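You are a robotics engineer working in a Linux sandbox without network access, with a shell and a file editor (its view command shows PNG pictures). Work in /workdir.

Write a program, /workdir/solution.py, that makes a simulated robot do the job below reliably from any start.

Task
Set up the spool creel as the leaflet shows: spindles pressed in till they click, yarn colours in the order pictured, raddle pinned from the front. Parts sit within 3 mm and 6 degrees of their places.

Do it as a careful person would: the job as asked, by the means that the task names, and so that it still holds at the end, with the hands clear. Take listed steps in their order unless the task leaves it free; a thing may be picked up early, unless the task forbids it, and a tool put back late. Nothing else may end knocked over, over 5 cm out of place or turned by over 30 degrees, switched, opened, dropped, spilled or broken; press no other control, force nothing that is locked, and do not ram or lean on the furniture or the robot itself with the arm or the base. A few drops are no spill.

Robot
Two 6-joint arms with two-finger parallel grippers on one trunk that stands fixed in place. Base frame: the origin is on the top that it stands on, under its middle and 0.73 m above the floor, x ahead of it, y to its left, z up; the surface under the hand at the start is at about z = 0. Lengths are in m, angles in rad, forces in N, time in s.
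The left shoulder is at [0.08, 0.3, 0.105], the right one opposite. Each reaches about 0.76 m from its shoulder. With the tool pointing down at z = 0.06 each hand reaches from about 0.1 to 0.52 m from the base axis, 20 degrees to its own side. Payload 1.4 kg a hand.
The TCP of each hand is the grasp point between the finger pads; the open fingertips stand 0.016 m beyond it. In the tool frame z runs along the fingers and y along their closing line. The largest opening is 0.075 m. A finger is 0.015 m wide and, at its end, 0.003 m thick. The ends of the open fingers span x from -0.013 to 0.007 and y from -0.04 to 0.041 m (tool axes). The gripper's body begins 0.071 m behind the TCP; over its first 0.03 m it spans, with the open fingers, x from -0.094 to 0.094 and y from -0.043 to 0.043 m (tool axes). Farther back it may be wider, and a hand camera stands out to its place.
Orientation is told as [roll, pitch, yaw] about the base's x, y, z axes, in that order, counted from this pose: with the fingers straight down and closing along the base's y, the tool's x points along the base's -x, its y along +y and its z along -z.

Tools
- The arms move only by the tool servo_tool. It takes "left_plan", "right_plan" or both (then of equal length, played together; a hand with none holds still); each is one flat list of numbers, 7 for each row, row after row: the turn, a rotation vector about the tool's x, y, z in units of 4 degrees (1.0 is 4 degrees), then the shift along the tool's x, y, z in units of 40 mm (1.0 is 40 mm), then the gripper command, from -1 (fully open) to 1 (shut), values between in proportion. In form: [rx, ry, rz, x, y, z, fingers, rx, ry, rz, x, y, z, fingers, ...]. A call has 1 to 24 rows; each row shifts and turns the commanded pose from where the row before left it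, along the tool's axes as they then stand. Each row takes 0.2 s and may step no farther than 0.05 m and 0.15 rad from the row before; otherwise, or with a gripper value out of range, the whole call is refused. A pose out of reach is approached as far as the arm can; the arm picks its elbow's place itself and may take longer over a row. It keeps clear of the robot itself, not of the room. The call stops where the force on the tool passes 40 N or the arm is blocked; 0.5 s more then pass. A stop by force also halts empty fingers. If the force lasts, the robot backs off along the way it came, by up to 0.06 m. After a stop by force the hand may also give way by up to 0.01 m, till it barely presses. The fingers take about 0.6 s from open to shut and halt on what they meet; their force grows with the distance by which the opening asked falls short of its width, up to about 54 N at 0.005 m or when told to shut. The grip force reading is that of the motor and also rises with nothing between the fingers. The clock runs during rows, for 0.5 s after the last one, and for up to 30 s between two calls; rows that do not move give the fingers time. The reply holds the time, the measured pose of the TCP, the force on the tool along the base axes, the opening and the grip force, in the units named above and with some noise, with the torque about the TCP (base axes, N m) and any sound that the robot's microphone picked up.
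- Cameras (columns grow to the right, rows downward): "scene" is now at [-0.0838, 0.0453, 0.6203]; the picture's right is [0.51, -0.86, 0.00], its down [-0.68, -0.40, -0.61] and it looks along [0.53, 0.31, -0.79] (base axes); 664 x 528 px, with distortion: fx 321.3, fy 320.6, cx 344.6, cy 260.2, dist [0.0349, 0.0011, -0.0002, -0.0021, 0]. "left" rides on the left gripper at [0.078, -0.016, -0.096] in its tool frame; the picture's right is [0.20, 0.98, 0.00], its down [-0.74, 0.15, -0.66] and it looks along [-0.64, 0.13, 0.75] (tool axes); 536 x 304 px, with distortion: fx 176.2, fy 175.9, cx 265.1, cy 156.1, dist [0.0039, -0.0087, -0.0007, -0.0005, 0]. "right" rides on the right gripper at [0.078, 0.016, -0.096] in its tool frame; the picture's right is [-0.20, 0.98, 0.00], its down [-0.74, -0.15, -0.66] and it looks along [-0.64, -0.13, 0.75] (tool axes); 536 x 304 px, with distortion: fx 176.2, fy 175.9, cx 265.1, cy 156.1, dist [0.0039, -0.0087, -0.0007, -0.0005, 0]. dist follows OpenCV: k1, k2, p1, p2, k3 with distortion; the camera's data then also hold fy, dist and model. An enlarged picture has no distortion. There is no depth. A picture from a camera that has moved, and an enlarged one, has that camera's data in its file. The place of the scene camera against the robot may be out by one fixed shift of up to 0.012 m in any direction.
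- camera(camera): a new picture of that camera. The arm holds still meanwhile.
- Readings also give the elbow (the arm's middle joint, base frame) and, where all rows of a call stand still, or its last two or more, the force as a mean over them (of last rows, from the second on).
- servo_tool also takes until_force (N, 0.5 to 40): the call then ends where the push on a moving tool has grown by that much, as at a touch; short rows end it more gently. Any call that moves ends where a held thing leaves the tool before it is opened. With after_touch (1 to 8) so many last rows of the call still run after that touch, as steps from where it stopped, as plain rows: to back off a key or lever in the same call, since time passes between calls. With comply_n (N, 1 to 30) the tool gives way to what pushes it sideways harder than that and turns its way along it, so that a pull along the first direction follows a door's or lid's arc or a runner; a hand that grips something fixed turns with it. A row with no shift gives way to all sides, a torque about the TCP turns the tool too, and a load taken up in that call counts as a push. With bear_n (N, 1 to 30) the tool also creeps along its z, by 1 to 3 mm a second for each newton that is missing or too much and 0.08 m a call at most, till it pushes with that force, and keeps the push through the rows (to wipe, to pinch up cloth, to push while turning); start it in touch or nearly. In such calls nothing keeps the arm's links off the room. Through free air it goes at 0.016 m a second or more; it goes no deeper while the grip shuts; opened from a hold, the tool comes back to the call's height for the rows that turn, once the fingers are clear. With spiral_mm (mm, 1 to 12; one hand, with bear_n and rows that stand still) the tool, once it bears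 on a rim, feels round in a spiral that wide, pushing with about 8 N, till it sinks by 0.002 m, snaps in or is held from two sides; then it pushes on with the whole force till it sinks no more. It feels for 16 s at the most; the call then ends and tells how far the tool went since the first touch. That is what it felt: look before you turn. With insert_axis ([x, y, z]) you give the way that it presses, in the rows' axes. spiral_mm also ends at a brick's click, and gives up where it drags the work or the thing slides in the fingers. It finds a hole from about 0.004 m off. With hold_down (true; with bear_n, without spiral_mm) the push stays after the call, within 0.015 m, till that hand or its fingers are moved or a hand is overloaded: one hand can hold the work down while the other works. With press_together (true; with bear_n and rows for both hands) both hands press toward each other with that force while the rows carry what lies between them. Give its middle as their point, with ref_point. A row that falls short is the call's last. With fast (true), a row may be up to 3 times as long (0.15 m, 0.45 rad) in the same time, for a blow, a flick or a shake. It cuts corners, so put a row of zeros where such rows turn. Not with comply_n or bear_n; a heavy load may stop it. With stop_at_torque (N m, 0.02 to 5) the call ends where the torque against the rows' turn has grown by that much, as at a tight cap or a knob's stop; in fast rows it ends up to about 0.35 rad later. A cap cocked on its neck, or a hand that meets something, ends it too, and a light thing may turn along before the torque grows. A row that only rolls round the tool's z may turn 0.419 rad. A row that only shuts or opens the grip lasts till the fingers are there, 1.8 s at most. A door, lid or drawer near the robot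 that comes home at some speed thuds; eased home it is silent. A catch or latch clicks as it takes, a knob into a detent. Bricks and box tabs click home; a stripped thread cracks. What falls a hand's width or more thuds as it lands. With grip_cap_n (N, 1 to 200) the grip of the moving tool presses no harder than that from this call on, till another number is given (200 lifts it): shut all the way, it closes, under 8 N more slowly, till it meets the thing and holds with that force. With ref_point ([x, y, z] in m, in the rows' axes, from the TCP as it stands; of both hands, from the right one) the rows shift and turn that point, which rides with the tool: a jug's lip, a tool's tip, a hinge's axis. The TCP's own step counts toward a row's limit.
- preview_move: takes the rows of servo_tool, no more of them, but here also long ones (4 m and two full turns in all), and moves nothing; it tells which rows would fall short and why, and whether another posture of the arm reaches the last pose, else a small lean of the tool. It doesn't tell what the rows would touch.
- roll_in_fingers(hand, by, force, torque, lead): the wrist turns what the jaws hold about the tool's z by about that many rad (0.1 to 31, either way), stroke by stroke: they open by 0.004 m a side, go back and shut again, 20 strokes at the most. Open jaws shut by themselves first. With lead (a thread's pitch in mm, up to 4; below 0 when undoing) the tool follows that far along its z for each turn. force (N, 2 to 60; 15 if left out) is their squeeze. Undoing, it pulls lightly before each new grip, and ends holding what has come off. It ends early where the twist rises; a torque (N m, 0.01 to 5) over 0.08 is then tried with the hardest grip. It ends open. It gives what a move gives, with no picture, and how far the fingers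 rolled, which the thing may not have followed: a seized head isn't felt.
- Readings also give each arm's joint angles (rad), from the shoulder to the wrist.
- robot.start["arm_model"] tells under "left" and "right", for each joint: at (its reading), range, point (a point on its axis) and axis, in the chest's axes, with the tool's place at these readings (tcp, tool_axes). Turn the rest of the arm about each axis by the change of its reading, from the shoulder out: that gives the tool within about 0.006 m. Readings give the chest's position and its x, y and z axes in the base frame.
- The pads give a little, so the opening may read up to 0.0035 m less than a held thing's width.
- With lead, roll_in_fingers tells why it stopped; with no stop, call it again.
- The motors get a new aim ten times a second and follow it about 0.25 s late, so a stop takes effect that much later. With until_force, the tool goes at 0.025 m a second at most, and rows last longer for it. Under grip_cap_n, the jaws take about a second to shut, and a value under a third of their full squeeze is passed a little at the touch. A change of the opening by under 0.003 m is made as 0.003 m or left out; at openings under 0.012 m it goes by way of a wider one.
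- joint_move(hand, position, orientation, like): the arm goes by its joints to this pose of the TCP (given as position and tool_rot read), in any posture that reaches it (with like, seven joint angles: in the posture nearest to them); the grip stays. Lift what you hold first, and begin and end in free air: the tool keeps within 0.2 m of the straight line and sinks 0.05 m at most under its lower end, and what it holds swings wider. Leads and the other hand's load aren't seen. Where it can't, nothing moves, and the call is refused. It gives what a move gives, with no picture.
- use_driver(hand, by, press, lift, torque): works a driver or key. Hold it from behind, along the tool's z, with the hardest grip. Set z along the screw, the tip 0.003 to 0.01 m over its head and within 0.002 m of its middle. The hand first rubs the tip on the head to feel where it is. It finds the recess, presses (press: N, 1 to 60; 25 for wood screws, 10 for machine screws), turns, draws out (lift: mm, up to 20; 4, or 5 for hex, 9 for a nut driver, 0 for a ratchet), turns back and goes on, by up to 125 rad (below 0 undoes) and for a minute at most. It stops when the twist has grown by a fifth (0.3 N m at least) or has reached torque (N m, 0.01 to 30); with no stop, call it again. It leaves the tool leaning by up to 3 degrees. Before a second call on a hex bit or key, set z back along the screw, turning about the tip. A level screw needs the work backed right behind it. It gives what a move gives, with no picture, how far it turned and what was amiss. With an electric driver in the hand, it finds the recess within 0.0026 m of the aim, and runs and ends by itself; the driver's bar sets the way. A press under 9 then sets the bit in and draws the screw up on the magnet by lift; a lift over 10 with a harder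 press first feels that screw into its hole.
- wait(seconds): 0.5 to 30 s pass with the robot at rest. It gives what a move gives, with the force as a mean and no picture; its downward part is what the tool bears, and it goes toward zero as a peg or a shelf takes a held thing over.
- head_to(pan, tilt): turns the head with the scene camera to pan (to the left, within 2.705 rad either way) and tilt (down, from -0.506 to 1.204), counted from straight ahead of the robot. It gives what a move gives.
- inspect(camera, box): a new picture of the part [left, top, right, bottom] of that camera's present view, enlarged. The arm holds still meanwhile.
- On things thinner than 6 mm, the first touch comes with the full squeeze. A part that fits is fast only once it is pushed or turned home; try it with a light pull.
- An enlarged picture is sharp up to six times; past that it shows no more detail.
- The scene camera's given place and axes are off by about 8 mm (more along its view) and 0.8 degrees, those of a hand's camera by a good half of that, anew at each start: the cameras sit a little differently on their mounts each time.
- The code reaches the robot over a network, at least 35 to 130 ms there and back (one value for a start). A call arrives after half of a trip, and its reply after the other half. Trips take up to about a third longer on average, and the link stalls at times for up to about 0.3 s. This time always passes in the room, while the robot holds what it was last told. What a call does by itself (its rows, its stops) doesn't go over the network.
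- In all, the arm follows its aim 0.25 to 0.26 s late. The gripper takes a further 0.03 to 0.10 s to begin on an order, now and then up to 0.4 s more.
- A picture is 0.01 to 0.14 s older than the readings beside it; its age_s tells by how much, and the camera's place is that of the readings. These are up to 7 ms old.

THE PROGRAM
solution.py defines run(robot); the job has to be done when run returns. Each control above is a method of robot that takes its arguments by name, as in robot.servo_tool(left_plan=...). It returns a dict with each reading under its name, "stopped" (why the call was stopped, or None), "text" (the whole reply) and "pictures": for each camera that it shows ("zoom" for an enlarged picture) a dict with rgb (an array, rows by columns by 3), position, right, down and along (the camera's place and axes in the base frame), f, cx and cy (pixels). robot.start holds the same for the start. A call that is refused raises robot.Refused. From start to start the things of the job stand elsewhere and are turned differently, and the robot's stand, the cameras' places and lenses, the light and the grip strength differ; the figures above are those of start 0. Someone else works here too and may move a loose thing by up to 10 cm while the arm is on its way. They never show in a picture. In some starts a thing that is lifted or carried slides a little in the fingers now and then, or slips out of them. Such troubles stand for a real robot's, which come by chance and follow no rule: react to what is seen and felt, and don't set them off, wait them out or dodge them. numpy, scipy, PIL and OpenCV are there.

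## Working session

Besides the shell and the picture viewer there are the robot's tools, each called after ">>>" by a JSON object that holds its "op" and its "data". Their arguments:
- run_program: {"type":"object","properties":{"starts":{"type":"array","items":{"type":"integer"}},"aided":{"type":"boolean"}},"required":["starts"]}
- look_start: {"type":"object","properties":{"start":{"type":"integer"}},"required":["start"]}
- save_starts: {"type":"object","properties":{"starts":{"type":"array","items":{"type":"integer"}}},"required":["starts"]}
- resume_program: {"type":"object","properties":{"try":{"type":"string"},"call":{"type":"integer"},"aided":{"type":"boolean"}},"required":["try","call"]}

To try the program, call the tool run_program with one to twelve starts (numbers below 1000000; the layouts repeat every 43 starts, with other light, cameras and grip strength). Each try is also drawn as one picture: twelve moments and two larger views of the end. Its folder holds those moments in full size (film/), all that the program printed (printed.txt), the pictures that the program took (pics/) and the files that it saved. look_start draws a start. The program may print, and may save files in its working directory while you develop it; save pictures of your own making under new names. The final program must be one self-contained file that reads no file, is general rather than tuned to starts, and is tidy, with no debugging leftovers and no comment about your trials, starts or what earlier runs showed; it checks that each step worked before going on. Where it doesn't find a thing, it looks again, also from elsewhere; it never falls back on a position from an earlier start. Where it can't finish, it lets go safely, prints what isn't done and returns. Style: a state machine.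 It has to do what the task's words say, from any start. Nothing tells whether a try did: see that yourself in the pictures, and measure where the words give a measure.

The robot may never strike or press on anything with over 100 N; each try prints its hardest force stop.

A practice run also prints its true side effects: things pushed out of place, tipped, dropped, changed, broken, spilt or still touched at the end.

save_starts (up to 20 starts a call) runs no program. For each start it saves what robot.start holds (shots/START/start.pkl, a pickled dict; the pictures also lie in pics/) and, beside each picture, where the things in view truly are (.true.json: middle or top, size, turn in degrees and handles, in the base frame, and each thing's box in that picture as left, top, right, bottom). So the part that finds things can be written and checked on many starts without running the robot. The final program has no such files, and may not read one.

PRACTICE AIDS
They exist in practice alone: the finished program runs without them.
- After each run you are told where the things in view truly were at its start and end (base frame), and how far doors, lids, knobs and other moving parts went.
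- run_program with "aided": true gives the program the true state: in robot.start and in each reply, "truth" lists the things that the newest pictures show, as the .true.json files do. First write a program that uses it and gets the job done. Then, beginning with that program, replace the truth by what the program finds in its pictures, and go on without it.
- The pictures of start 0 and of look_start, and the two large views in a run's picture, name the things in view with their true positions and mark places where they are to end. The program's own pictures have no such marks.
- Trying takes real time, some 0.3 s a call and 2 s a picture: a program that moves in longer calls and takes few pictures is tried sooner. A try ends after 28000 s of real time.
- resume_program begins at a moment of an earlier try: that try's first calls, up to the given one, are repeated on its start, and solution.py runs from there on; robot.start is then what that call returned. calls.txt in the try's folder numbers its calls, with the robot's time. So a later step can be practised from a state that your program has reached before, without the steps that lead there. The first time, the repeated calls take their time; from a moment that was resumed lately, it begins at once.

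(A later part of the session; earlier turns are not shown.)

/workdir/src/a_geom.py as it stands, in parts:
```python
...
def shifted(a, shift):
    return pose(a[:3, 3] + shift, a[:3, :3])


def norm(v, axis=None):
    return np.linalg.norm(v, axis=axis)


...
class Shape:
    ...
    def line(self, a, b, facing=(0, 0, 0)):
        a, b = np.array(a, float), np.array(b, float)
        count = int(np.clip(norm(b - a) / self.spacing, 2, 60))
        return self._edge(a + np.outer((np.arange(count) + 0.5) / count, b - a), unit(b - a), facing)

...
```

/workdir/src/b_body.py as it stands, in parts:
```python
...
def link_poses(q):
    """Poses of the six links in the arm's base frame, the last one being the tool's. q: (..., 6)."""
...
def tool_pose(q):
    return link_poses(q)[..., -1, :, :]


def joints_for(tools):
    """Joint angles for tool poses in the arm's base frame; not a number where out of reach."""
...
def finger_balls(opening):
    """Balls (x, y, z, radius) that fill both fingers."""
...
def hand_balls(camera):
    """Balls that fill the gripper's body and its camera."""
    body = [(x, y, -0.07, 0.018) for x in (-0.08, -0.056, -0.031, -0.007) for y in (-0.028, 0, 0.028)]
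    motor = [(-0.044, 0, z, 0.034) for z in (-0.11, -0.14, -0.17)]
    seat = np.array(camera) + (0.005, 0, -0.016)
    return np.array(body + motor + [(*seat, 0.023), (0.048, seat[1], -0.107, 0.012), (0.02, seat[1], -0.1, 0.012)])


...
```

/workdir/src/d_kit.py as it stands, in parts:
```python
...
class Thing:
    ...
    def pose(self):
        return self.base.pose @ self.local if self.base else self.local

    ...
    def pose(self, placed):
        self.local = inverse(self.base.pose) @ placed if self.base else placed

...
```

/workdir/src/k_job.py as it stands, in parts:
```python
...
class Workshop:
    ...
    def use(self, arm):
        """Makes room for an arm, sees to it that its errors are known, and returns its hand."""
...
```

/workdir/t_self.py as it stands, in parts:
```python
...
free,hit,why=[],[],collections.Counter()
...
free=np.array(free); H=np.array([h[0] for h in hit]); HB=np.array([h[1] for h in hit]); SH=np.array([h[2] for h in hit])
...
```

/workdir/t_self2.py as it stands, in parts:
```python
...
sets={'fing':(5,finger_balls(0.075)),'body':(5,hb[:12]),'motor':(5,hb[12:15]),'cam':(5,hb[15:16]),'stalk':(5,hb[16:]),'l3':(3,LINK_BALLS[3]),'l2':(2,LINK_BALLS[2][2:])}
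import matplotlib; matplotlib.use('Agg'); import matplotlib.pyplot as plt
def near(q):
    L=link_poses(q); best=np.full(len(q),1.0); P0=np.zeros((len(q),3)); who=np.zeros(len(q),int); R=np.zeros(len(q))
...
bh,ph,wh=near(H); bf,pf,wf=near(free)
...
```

```bash
cd /workdir; python3 - <<'E'
s=open('t_self2.py').read()
s=s.replace("import matplotlib; matplotlib.use('Agg'); import matplotlib.pyplot as plt\n","")
s=s[:s.index('fig,ax')]+'''
cols=[]
for w in [(0,),(1,2),(3,4,13,14)]:
    m=np.isin(wh,w); f=np.isin(wf,w)&(bf<0); ims=[]
    for u,v,o in [(0,2,30),(0,1,170)]:
        im=np.full((400,480,3),255,np.uint8); px=lambda p:(int((p[u]+150)*1.4),int(400-(p[v]+o*.85)*1.4))
        for g in range(-150,250,50): cv2.line(im,px([g]*1+[-300,-300]),px([g,300,300]),(220,)*3); cv2.line(im,px([-300,g,g]),px([300,g,g]),(220,)*3 if g else (0,0,0))
        cv2.line(im,px([0,-300,-300]),px([0,300,300]),(0,0,0))
        for p in pf[f]: cv2.drawMarker(im,px(p),(0,0,0),1,4)
        for p,b in zip(ph[m],bh[m]): cv2.circle(im,px(p),2,cv2.applyColorMap(np.uint8([[np.clip((b+10)/40*255,0,255)]]),cv2.COLORMAP_JET)[0,0].tolist(),-1)
        ims.append(im)
    cols.append(np.vstack(ims))
cv2.imwrite('/workdir/view/a.png',np.hstack(cols))
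'''
open('t_self2.py','w').write(s)
E
python3 t_self2.py
```

```text
[ 1.03 -0.28  1.03  0.92  0.81  1.49] 54 [103.  64.  65.] 0 0.008
[ 0.75 -0.07  1.03  1.08  0.98  1.04] 47 [85. 79. 72.] 0 0.009
[-0.44 -0.12  1.13  0.91 -1.05 -0.92] 46 [ 90. -90. 103.] 1 0.007
[0.93 0.16 0.89 1.31 1.   1.01] 44 [91. 65. 65.] 0 0.007
[ 1.   -0.51  1.14  0.92  0.95  1.17] 42 [ 97.  78. 110.] 1 0.01
[ 1.11 -0.38  1.24 -0.09  1.05  0.17] 41 [ 66.   0. 275.] 16 0.01
[ 0.92 -0.83  1.2   0.79  0.35  1.7 ] 40 [114.   9. 159.] 2 0.004
[ 0.83 -0.8   1.2   0.84  1.32 -1.02] 39 [95. 24. 43.] 3 0.007
[ 0.63 -0.13  1.25  0.71  1.32  1.27] 39 [126.  25.  95.] 2 0.006
[ 0.94  0.06  0.66  1.45  0.39 -1.57] 38 [95. 15. 86.] 0 0.007
[-0.61 -0.6   1.2   0.83 -0.85 -1.23] 38 [124. -42. 125.] 2 0.007
[ 1.21  0.02  0.81  1.16 -0.09 -0.64] 38 [ 75. -14.  24.] 0 0.006
[1.   0.06 0.87 1.1  0.54 0.76] 37 [94. 54. 77.] 0 0.005
[-0.49 -0.18  1.04  1.18 -1.05 -1.04] 37 [ 96. -71.  99.] 1 0.008
(array([32.99, 36.01]), array([[103.04, -30.38,  70.33],
       [ 93.84,  60.9 , 111.13]]), array([3, 0]))
```

View /workdir/view/a.png

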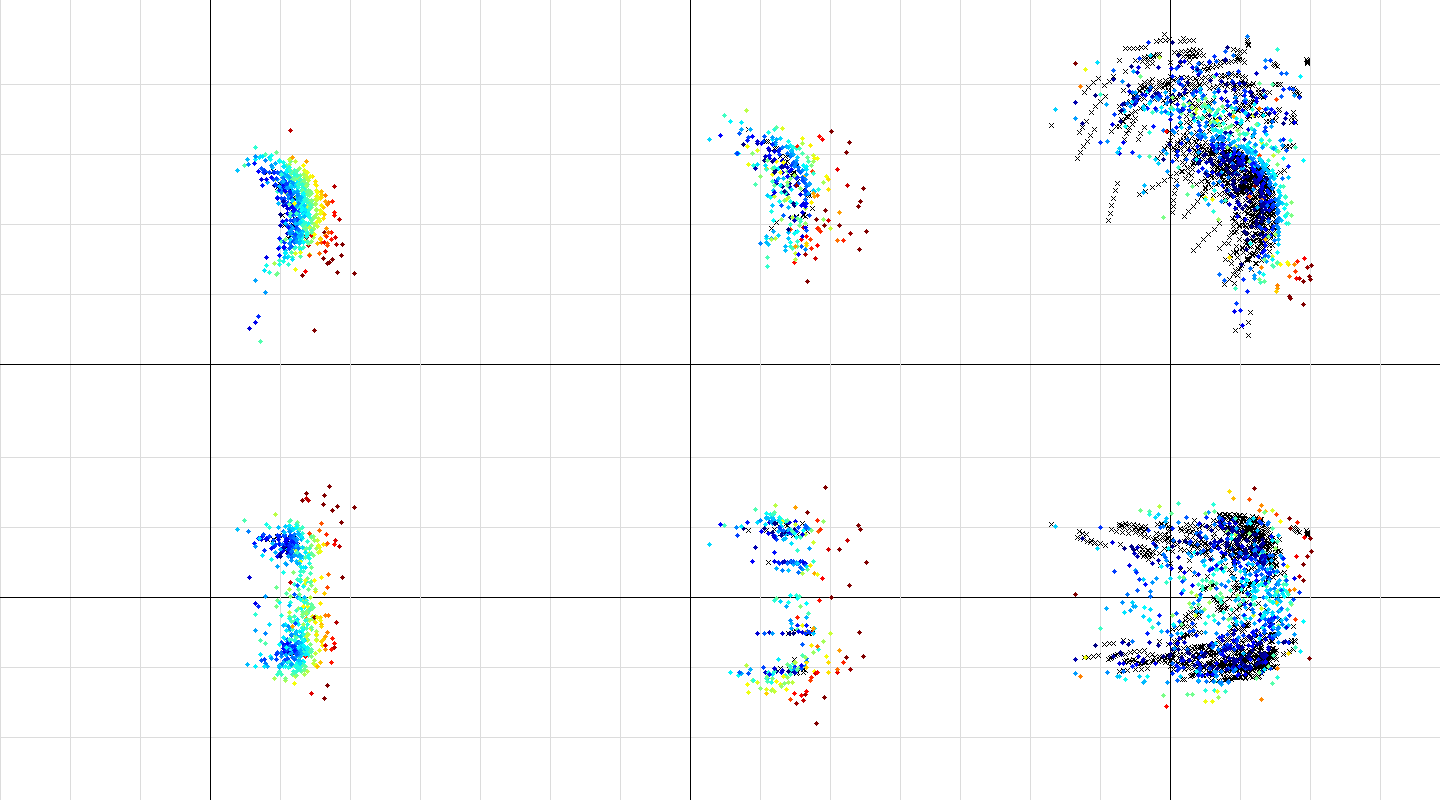

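```bash
cd /workdir; cat > t_self3.py <<'E'
__name__='x'; exec(open('/workdir/t_self.py').read())
from scipy.optimize import minimize
hb=hand_balls((0.078,-0.016,-0.096)); fb=finger_balls(0.075)[::1]
fr=free[np.random.default_rng(0).permutation(len(free))[:5000]]
Q=np.vstack([H,fr]); y=np.r_[np.ones(len(H)),np.zeros(len(fr))]; L=link_poses(Q)
Rel=[L[:,5]]+[np.linalg.inv(L[:,j])@L[:,5] for j in (0,1,2)]
def pts(b,j): return b[:,:3]@Rel[j][:,:3,:3].transpose(0,2,1)+Rel[j][:,None,:3,3]
def box(P,c,h): d=np.abs(P-c)-h; return norm(np.maximum(d,0),-1)+np.minimum(d.max(-1),0)
fb=fb[(fb[:,2]>0.01)|(np.abs(fb[:,2]+0.026)<1e-4)|(fb[:,2]<-0.045)]
names='bx bhx bhy bz br sx sz sy sr uh ur uz cx cy cz cr mf mb mm kx kz kr'.split()
x0=np.array([0,30,30,55,10, 20,105,10,40, 10,28,20, 83,-16,-112,20, 3,5,0, 45,-105,12.])
def model(x,parts=False):
    p=dict(zip(names,x/1000)); B=np.vstack([fb+[0,0,0,p['mf']],hb[:12]+[0,0,0,p['mb']],hb[12:15]+[0,0,0,p['mm']],[[p['cx'],p['cy'],p['cz'],p['cr']],[p['kx'],p['cy'],p['kz'],p['kr']]]])
    d=[box(pts(B,0),(p['bx'],0,0),(p['bhx'],p['bhy'],p['bz']))-p['br'],box(pts(B,1),(p['sx'],0,p['sz']),(0,p['sy'],0))-p['sr'],box(pts(B,2),(0,0,.14),(0,p['uh'],.14-p['uz']))-p['ur']]
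    d=np.array([(e-B[:,3]).min(1) for e in d])*1000
    return d if parts else d.min(0)
def loss(x): d=model(x); return np.mean(np.logaddexp(0,np.where(y>0,d,-d)/2.5)*np.where(y>0,3,1))+2e-5*((x-x0)**2).sum()
print(loss(x0)); r=minimize(loss,x0,method='L-BFGS-B',options=dict(maxiter=45,eps=0.05)); print(r.fun,dict(zip(names,r.x.round(1).tolist())))
d=model(r.x); print('hit',np.percentile(d[y>0],[5,50,90,95,99,100]).round(1),'free',np.percentile(d[y==0],[0,1,5,25]).round(1))
for i in np.argsort(-d[:len(H)])[:8]: print(H[i],d[i].round(),model(r.x,True)[:,i].round())
E
time python3 t_self3.py
```

```text
1.5074373523549245
0.4986118823786737 {'bx': -5.6, 'bhx': 24.3, 'bhy': 75.4, 'bz': 44.6, 'br': 19.8, 'sx': 17.9, 'sz': 106.9, 'sy': 2.4, 'sr': 43.9, 'uh': 0.1, 'ur': 37.8, 'uz': 19.9, 'cx': 83.7, 'cy': -15.6, 'cz': -109.2, 'cr': 22.7, 'mf': 11.6, 'mb': 16.8, 'mm': 0.6, 'kx': 45.0, 'kz': -105.0, 'kr': 12.0}
hit [-15.4  -7.5  -0.3   1.3   5.   22.8] free [-47.3 -13.7  -4.6   5. ]
[ 1.07 -1.32  0.46  1.46 -0.69  0.51] 23.0 [126.  69.  23.]
[-0.05 -1.15  0.69  1.36 -0.68  0.04] 15.0 [95. 40. 15.]
[-0.27 -1.25  0.73  1.35 -0.4  -0.18] 13.0 [71. 13. 22.]
[-0.35 -1.28  1.32  0.13 -1.21 -0.43] 9.0 [31.  9. 21.]
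[-0.22 -0.91  1.18  0.6  -0.62 -0.3 ] 9.0 [29.  9. 20.]
[ 1.08 -0.78  1.2   0.66  0.55  0.8 ] 9.0 [ 9. 32. 42.]
[-0.24 -0.79  1.29  0.25 -1.1  -0.28] 7.0 [15.  7. 21.]
[-0.19 -1.35  0.84  1.21 -0.14 -0.42] 6.0 [79.  6. 21.]
real	1m38.537s
user	1m36.888s
sys	0m6.191s
```

```bash
cd /workdir; cat > t_self4.py <<'E'
src=open('/workdir/t_self3.py').read(); exec(src[:src.index('print(loss(x0))')])
x=np.array([-5.6,24.3,75.4,44.6,19.8,17.9,106.9,2.4,43.9,0.1,37.8,19.9,83.7,-15.6,-109.2,22.7,11.6,16.8,.6,45,-105,12])
d=model(x,True); n=len(H)
for k,a in enumerate(np.array_split(np.arange(n),3)):
    print(k,[np.percentile(d[j,a][d[:,a].argmin(0)==j],[10,50,90]).round().tolist() for j in range(3)])
# deep free samples: which?
fd=d[:,n:]; o=np.argsort(fd.min(0))[:6]
for i in o: print(fr[i],fd[:,i].round())
for q,s in [([-1.35,-0.44,0.91,1.11,0.75,-1.28],(0,0,.018)),([-0.84,-1.07,1.22,0.57,0.69,-0.59],None)]:
    T=tool_pose(np.array(q)); T=T@pose(s) if s else shifted(T,(0,0,-.003)); L=link_poses(joints_for(T)[None]); Rel=[L[:,5]]+[np.linalg.inv(L[:,j])@L[:,5] for j in (0,1,2)]
    for w in(.075,.034):
        fb=finger_balls(w); print(w,model(x,True).ravel().round())
E
python3 t_self4.py
```

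```text
0 [[-18.0, -10.0, -0.0], [-13.0, -8.0, -0.0], [-12.0, -4.0, 1.0]]
1 [[-14.0, -7.0, -1.0], [-12.0, -7.0, -1.0], [-11.0, -6.0, 0.0]]
2 [[-18.0, -10.0, -1.0], [-14.0, -8.0, -2.0], [-13.0, -7.0, 1.0]]
[ 1.02 -0.79  0.93  1.22 -0.94  0.84] [ 37. -47. -40.]
[ 1.26 -0.81  0.93  1.28 -1.12  0.81] [ 44. -38. -40.]
[ 1.21 -0.78  0.89  1.28 -1.08  0.78] [ 51. -33. -37.]
[ 0.97 -1.45  0.93  1.14 -1.1   0.93] [ 46. -34. -15.]
[ 0.89 -0.7   0.91  1.21 -1.03  0.6 ] [ 59. -24. -33.]
[ 1.16 -1.26  0.93  1.4  -1.07  1.39] [ 33. -33. -11.]
0.075 [23. 32. 45.]
0.034 [23. 32. 45.]
0.075 [-1. 33. 55.]
0.034 [-1. 33. 55.]
```

```bash
cd /workdir && wc -l src/*.py && cat build.sh && cat src/a_geom.py src/b_body.py
```

```text
   207 src/a_geom.py
   122 src/b_body.py
   143 src/c_vision.py
   225 src/d_kit.py
   282 src/e_robot.py
   176 src/f_plan.py
   118 src/g_look.py
   215 src/h_find.py
    68 src/i_seat.py
   196 src/j_skills.py
   390 src/k_job.py
  2142 total
#!/bin/bash
# build.sh [exp.py]  -> dev solution;  build.sh final -> clean solution
cd /workdir
if [ "$1" = final ]; then cat src/header.py src/[a-k]_*.py | grep -v '#DEV$' > solution.py
else cat src/[a-k]_*.py dev_trace.py $1 > solution.py; fi
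python3 -m py_compile solution.py
import collections
import itertools

import cv2
import numpy as np
from scipy import ndimage
from scipy.spatial.transform import Rotation

EX, EY, EZ = np.eye(3)
DEG = np.pi / 180


# ----------------------------------------------------------------------------------------------
# Poses (4 x 4 matrices) and shapes
# ----------------------------------------------------------------------------------------------

def turn(vector):
    """Rotation matrix of a rotation vector."""
    return cv2.Rodrigues(np.array(vector, float))[0]


def turn_vector(matrix):
    return Rotation.from_matrix(matrix).as_rotvec()


def pose(position=(0, 0, 0), rotation=None):
    out = np.eye(4)
    out[:3, 3] = position
    if rotation is not None:
        out[:3, :3] = rotation
    return out


def flat_pose(x, y, yaw=0.0, z=0.0):
    return pose((x, y, z), turn(EZ * yaw))


def inverse(a):
    return pose(-a[:3, :3].T @ a[:3, 3], a[:3, :3].T)


def apply(a, points):
    return np.asarray(points, float) @ a[:3, :3].T + a[:3, 3]


def nudged(a, step):
    """Pose a, shifted by step[:3] and turned about its origin by step[3:], in the outer axes."""
    return pose(a[:3, 3] + step[:3], turn(step[3:]) @ a[:3, :3])


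def gap(a, b):
    """The step that nudges pose a onto pose b."""
    return np.r_[b[:3, 3] - a[:3, 3], turn_vector(b[:3, :3] @ a[:3, :3].T)]


def shifted(a, shift):
    return pose(a[:3, 3] + shift, a[:3, :3])


def norm(v, axis=None):
    return np.linalg.norm(v, axis=axis)


def unit(v):
    return v / np.maximum(np.linalg.norm(v, axis=-1, keepdims=True), 1e-12)


def angle_between(a, b):
    return float(np.arccos(np.clip(unit(a) @ unit(b), -1, 1)))


def yaw_of(a):
    return float(np.arctan2(a[1, 0], a[0, 0]))


def wrapped(angle, period=2 * np.pi):
    return (angle + period / 2) % period - period / 2


class Shape:
    """Boxes and rods along a thing's own axes, and the edges that a camera can see on it."""

    def __init__(self, spacing=0.002):
        self.spacing = spacing
        self.boxes, self.rods, self.barrels = [], [], []
        self.points, self.tangents = np.zeros((0, 3)), np.zeros((0, 3))
        self.facing = np.zeros((0, 3))
        self.low, self.high = np.full(3, np.inf), np.full(3, -np.inf)

    def _fill(self, low, high):
        self.low, self.high = np.minimum(self.low, low), np.maximum(self.high, high)

    def _edge(self, points, tangents, facing=(0, 0, 0)):
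        self.points = np.vstack([self.points, points])
        self.tangents = np.vstack([self.tangents, np.broadcast_to(tangents, points.shape)])
        self.facing = np.vstack([self.facing, np.broadcast_to(facing, points.shape)])
        return self

    def line(self, a, b, facing=(0, 0, 0)):
        a, b = np.array(a, float), np.array(b, float)
        count = int(np.clip(norm(b - a) / self.spacing, 2, 60))
        return self._edge(a + np.outer((np.arange(count) + 0.5) / count, b - a), unit(b - a), facing)

    def loop(self, corners, facing=(0, 0, 0)):
        for a, b in zip(corners, np.roll(corners, -1, 0)):
            self.line(a, b, facing)
        return self

    def ring(self, centre, axis, radius, facing=0):
        count = int(np.clip(2 * np.pi * radius / self.spacing, 16, 48))
        angles = np.arange(count)[:, None] * 2 * np.pi / count
        u, v = np.eye(3)[(axis + 1) % 3], np.eye(3)[(axis + 2) % 3]
        return self._edge(centre + radius * (np.cos(angles) * u + np.sin(angles) * v),
                          np.cos(angles) * v - np.sin(angles) * u, facing * np.eye(3)[axis])

    def prism(self, outline, axis, low, high):
        """Edges of a flat outline, drawn out along an axis."""
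        ends = [np.insert(np.array(outline, float), axis, level, 1) for level in (low, high)]
        for a, b in zip(*ends):
            self.line(a, b)
        return self.loop(ends[0]).loop(ends[1])

    def box(self, low, high, edges=True):
        low, high = np.array(low, float), np.array(high, float)
        self.boxes.append(((low + high) / 2, (high - low) / 2))
        self._fill(low, high)
        if edges:
            self.prism([low[:2], (high[0], low[1]), high[:2], (low[0], high[1])], 2, low[2], high[2])
        return self

    def rod(self, at, axis, low, high, radius, rims=(True, True), edges=True):
        a, b = (np.insert(np.array(at, float), axis, level) for level in (low, high))
        self.rods.append(((a + b) / 2, axis, radius, (high - low) / 2))
        self._fill(a - np.insert([radius] * 2, axis, 0), b + np.insert([radius] * 2, axis, 0))
        if edges:
            self.barrels.append((a, b, radius))
            for end, rim in zip((a, b), rims):
                if rim:
                    self.ring(end, axis, radius)
        return self

    def edges_from(self, eye):
        """Points and tangents of the edges, with the rods' outlines as seen from the eye."""
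        front = ((eye - self.points) * self.facing).sum(1) >= 0
        points, tangents = [self.points[front]], [self.tangents[front]]
        for a, b, radius in self.barrels:
            along = unit(b - a)
            across = eye - a - along * (along @ (eye - a))
            if norm(across) > 1.2 * radius:
                cosine = radius / norm(across)
                count = int(np.clip(norm(b - a) / self.spacing, 3, 40))
                spine = a + np.outer((np.arange(count) + 0.5) / count, b - a)
                for sign in (1, -1):
                    side = sign * np.sqrt(1 - cosine ** 2) * np.cross(along, unit(across))
                    points.append(spine + radius * (cosine * unit(across) + side))
                    tangents.append(np.tile(along, (count, 1)))
        return np.vstack(points), np.vstack(tangents)

    def first_hit(self, eye, points, grow=0.0):
        """How far along each line from the eye to a point the shape begins (1: at the point)."""
        way = points - eye
        way = np.where(np.abs(way) < 1e-9, 1e-9, way)
        best = np.full(len(points), np.inf)
        for centre, half in self.boxes:
            a, b = (centre - half - grow - eye) / way, (centre + half + grow - eye) / way
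            near, far = np.minimum(a, b).max(1), np.maximum(a, b).min(1)
            best = np.where((near < far) & (far > 0), np.minimum(best, near), best)
        for centre, axis, radius, half in self.rods:
            flat = [i for i in range(3) if i != axis]
            start, d = (eye - centre)[flat], way[:, flat]
            square, middle = (d * d).sum(1), -(d @ start)
            root = middle ** 2 - square * (start @ start - (radius + grow) ** 2)
            reach = np.sqrt(np.maximum(root, 0))
            a, b = ((centre[axis] + s * (half + grow) - eye[axis]) / way[:, axis] for s in (-1, 1))
            near = np.maximum((middle - reach) / square, np.minimum(a, b))
            far = np.minimum((middle + reach) / square, np.maximum(a, b))
            best = np.where((root > 0) & (near < far) & (far > 0), np.minimum(best, near), best)
        return best

    def distance(self, points):
        """Signed distance of points from the shape."""
        best = np.full(len(points), np.inf)
        beyond = [np.abs(points - centre) - half for centre, half in self.boxes]
        for centre, axis, radius, half in self.rods:
            d = points - centre
            beyond.append(np.c_[norm(np.delete(d, axis, 1), 1) - radius, np.abs(d[:, axis]) - half])
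        for d in beyond:
            best = np.minimum(best, norm(np.maximum(d, 0), 1) + np.minimum(d.max(1), 0))
        return best

    def corners(self):
        """Corners of the box round the whole shape."""
        return np.array(list(itertools.product(*zip(self.low, self.high))))

    def lowest(self, placed):
        """Height of the lowest point when the shape has that pose."""
        up = placed[2, :3]
        return placed[2, 3] + min([up @ centre - np.abs(up) @ half for centre, half in self.boxes]
                                  + [up @ centre - abs(up[axis]) * half - radius * norm(np.delete(up, axis))
                                     for centre, axis, radius, half in self.rods])

    def skin(self, spacing):
        """Points spread over the surface."""
        ticks = [np.linspace(a, b, int((b - a) / 0.001) + 1) for a, b in zip(self.low, self.high)]
        grid = np.stack(np.meshgrid(*ticks), -1).reshape(-1, 3)
        points = np.vstack([self.points, grid[np.abs(self.distance(grid)) < 0.0005]])
        return points[np.unique(np.round(points / spacing), axis=0, return_index=True)[1]]


# ----------------------------------------------------------------------------------------------
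# The arms: kinematics and bodies. Joint angles count from the upper arm upright, the rest level.
# ----------------------------------------------------------------------------------------------

JOINT_AXES = (2, 1, 1, 1, 2, 0)
JOINT_PLACES = np.array([(0, 0, 0), (0.02, 0, 0.105), (0, 0, 0.264), (0.245, 0, 0.06), (0.074, 0, 0), (0, 0, 0)])
JOINT_LOW = np.array([-2.58, -1.536, -1.25, -1.536, -1.536, -2.059])
JOINT_HIGH = np.array([2.58, 2.059, 1.483, 1.536, 1.536, 2.059])
FLANGE = pose((0.166, 0, -0.044), turn(EY * np.pi / 2))
WIDEST = 0.075
FINGERTIP = 0.016


def link_poses(q):
    """Poses of the six links in the arm's base frame, the last one being the tool's. q: (..., 6)."""
    q = np.asarray(q, float)
    poses = []
    for j, axis in enumerate(JOINT_AXES):
        step = np.zeros(q.shape[:-1] + (4, 4)) + pose(JOINT_PLACES[j])
        u, v = (axis + 1) % 3, (axis + 2) % 3
        step[..., u, u] = step[..., v, v] = np.cos(q[..., j])
        step[..., v, u], step[..., u, v] = np.sin(q[..., j]), -np.sin(q[..., j])
        poses.append(poses[-1] @ step if poses else step)
    poses[-1] = poses[-1] @ FLANGE
    return np.stack(poses, -3)


def tool_pose(q):
    return link_poses(q)[..., -1, :, :]


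def joints_for(tools):
    """Joint angles for tool poses in the arm's base frame; not a number where out of reach."""
    wrist = tools @ inverse(FLANGE)
    x, y, z = np.moveaxis(wrist[..., :3, 3], -1, 0)
    swing = np.arctan2(y, x)
    cosine, sine = np.cos(swing)[..., None], np.sin(swing)[..., None]
    ahead = cosine * wrist[..., 0, :3] + sine * wrist[..., 1, :3]
    aside = cosine * wrist[..., 1, :3] - sine * wrist[..., 0, :3]
    pitch = wrapped(np.arctan2(-wrist[..., 2, 0], ahead[..., 0]) - np.pi / 2) + np.pi / 2
    out = np.hypot(x, y) - JOINT_PLACES[1, 0] - JOINT_PLACES[4, 0] * np.cos(pitch)
    up = z - JOINT_PLACES[1, 2] + JOINT_PLACES[4, 0] * np.sin(pitch)
    upper, fore, span = JOINT_PLACES[2, 2], norm(JOINT_PLACES[3]), np.hypot(out, up)
    with np.errstate(invalid="ignore"):
        shoulder = np.arctan2(out, up) - np.arccos((span ** 2 + upper ** 2 - fore ** 2) / (2 * span * upper))
        elbow = np.arccos((span ** 2 - upper ** 2 - fore ** 2) / (2 * upper * fore))
    elbow = elbow - np.arctan2(JOINT_PLACES[3, 0], JOINT_PLACES[3, 2])
    return np.stack([swing, shoulder, elbow, pitch - shoulder - elbow, np.arcsin(np.clip(aside[..., 0], -1, 1)),
                     np.arctan2(-aside[..., 2], aside[..., 1])], -1)


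def joint_room(q):
    """Angle left to the nearest joint limit; below zero where the pose is out of reach."""
    return np.nan_to_num(np.minimum(q - JOINT_LOW, JOINT_HIGH - q).min(-1), nan=-1.0)


def finger_section(z):
    """Thickness of a finger, and the x of its slanted edge, at a z of the tool's frame."""
    return (np.interp(z, (-0.058, -0.028, -0.008, 0.016), (0.024, 0.014, 0.007, 0.003)),
            np.interp(z, (-0.05, -0.035, 0.016), (-0.095, -0.055, -0.008)))


def finger_balls(opening):
    """Balls (x, y, z, radius) that fill both fingers."""
    balls = []
    for z in (0.0135, 0.009, 0.004, -0.0015, -0.008, -0.016, -0.026, -0.038, -0.05):
        thickness, slant = finger_section(z)
        radius = max(thickness / 2, 0.0025)
        first, last = 0.007 - radius, slant + radius
        for x in np.linspace(first, last, int((first - last) / (1.7 * radius)) + 2):
            balls += [(x, side * (opening + thickness) / 2, z, radius) for side in (1, -1)]
    return np.array(balls)


def hand_balls(camera):
    """Balls that fill the gripper's body and its camera."""
    body = [(x, y, -0.07, 0.018) for x in (-0.08, -0.056, -0.031, -0.007) for y in (-0.028, 0, 0.028)]
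    motor = [(-0.044, 0, z, 0.034) for z in (-0.11, -0.14, -0.17)]
    seat = np.array(camera) + (0.005, 0, -0.016)
    return np.array(body + motor + [(*seat, 0.023), (0.048, seat[1], -0.107, 0.012), (0.02, seat[1], -0.1, 0.012)])


def gripper_shape(opening):
    """What the gripper hides from its camera."""
    shape = Shape().box((-0.094, -0.043, -0.083), (0.007, 0.043, -0.052), False)
    for side in (1, -1):
        for front, back in itertools.pairwise((0.016, 0.01, 0.003, -0.005, -0.014, -0.025, -0.038, -0.052)):
            thickness, slant = finger_section(back)
            inner, outer = sorted((side * opening / 2, side * (opening / 2 + thickness)))
            shape.box((slant, inner, back), (0.007, outer, front), False)
    return shape


def finger_edges(opening):
    """The edges of the fingers that the hand's camera sees."""
    shape = Shape()
    for side in (1, -1):
        def at(x, y, z):
            return x, side * (opening / 2 + y), z
        shape.line(at(0.007, 0.0003, 0.016), at(0.007, 0.0025, 0.016))
        shape.line(at(0.007, 0.0028, 0.014), at(0.007, 0.006, -0.004))
        shape.line(at(0.007, 0.00715, -0.01), at(0.007, 0.0197, -0.04))
        shape.line(at(-0.0121, 0, 0.012), at(-0.0462, 0.0018, -0.028), (0, -side, 0))
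    return shape


LINKS = [
    Shape().rod((0, 0), 2, 0, 0.085, 0.036).rod((0.02, 0.105), 1, -0.037, 0.037, 0.034),
    Shape().box((-0.028, -0.03, 0.02), (0.028, 0.03, 0.25)).rod((0, 0.264), 1, -0.042, 0.042, 0.036),
    Shape().box((0, -0.042, 0), (0.09, 0.042, 0.085)).box((0.09, -0.025, 0.035), (0.275, 0.025, 0.085)),
    Shape().rod((0.074, 0), 2, 0.02, 0.085, 0.032).box((0, -0.035, -0.02), (0.06, 0.035, 0.06)),
    Shape().rod((0, 0), 0, -0.035, 0.04, 0.032),
    Shape().box((-0.094, -0.043, -0.083), (0.007, 0.043, -0.05)).rod((-0.044, 0), 2, -0.175, -0.083, 0.031)
    .box((-0.05, -0.045, -0.05), (0.007, 0.045, FINGERTIP)).box((0, -0.035, -0.13), (0.102, 0.035, -0.094)),
]
LINK_BALLS = {
    1: np.array([(0, 0, z, 0.038) for z in (0.09, 0.135, 0.18, 0.225)] + [(0, 0, 0.264, 0.052)]),
    2: np.array([(0.03, 0, 0.05, 0.055)] + [(x, 0, 0.06, 0.036) for x in (0.1, 0.15, 0.2)] + [(0.245, 0, 0.06, 0.045)]),
    3: np.array([(0.04, 0, 0.045, 0.042), (0.074, 0, 0.055, 0.042)]),
}
```

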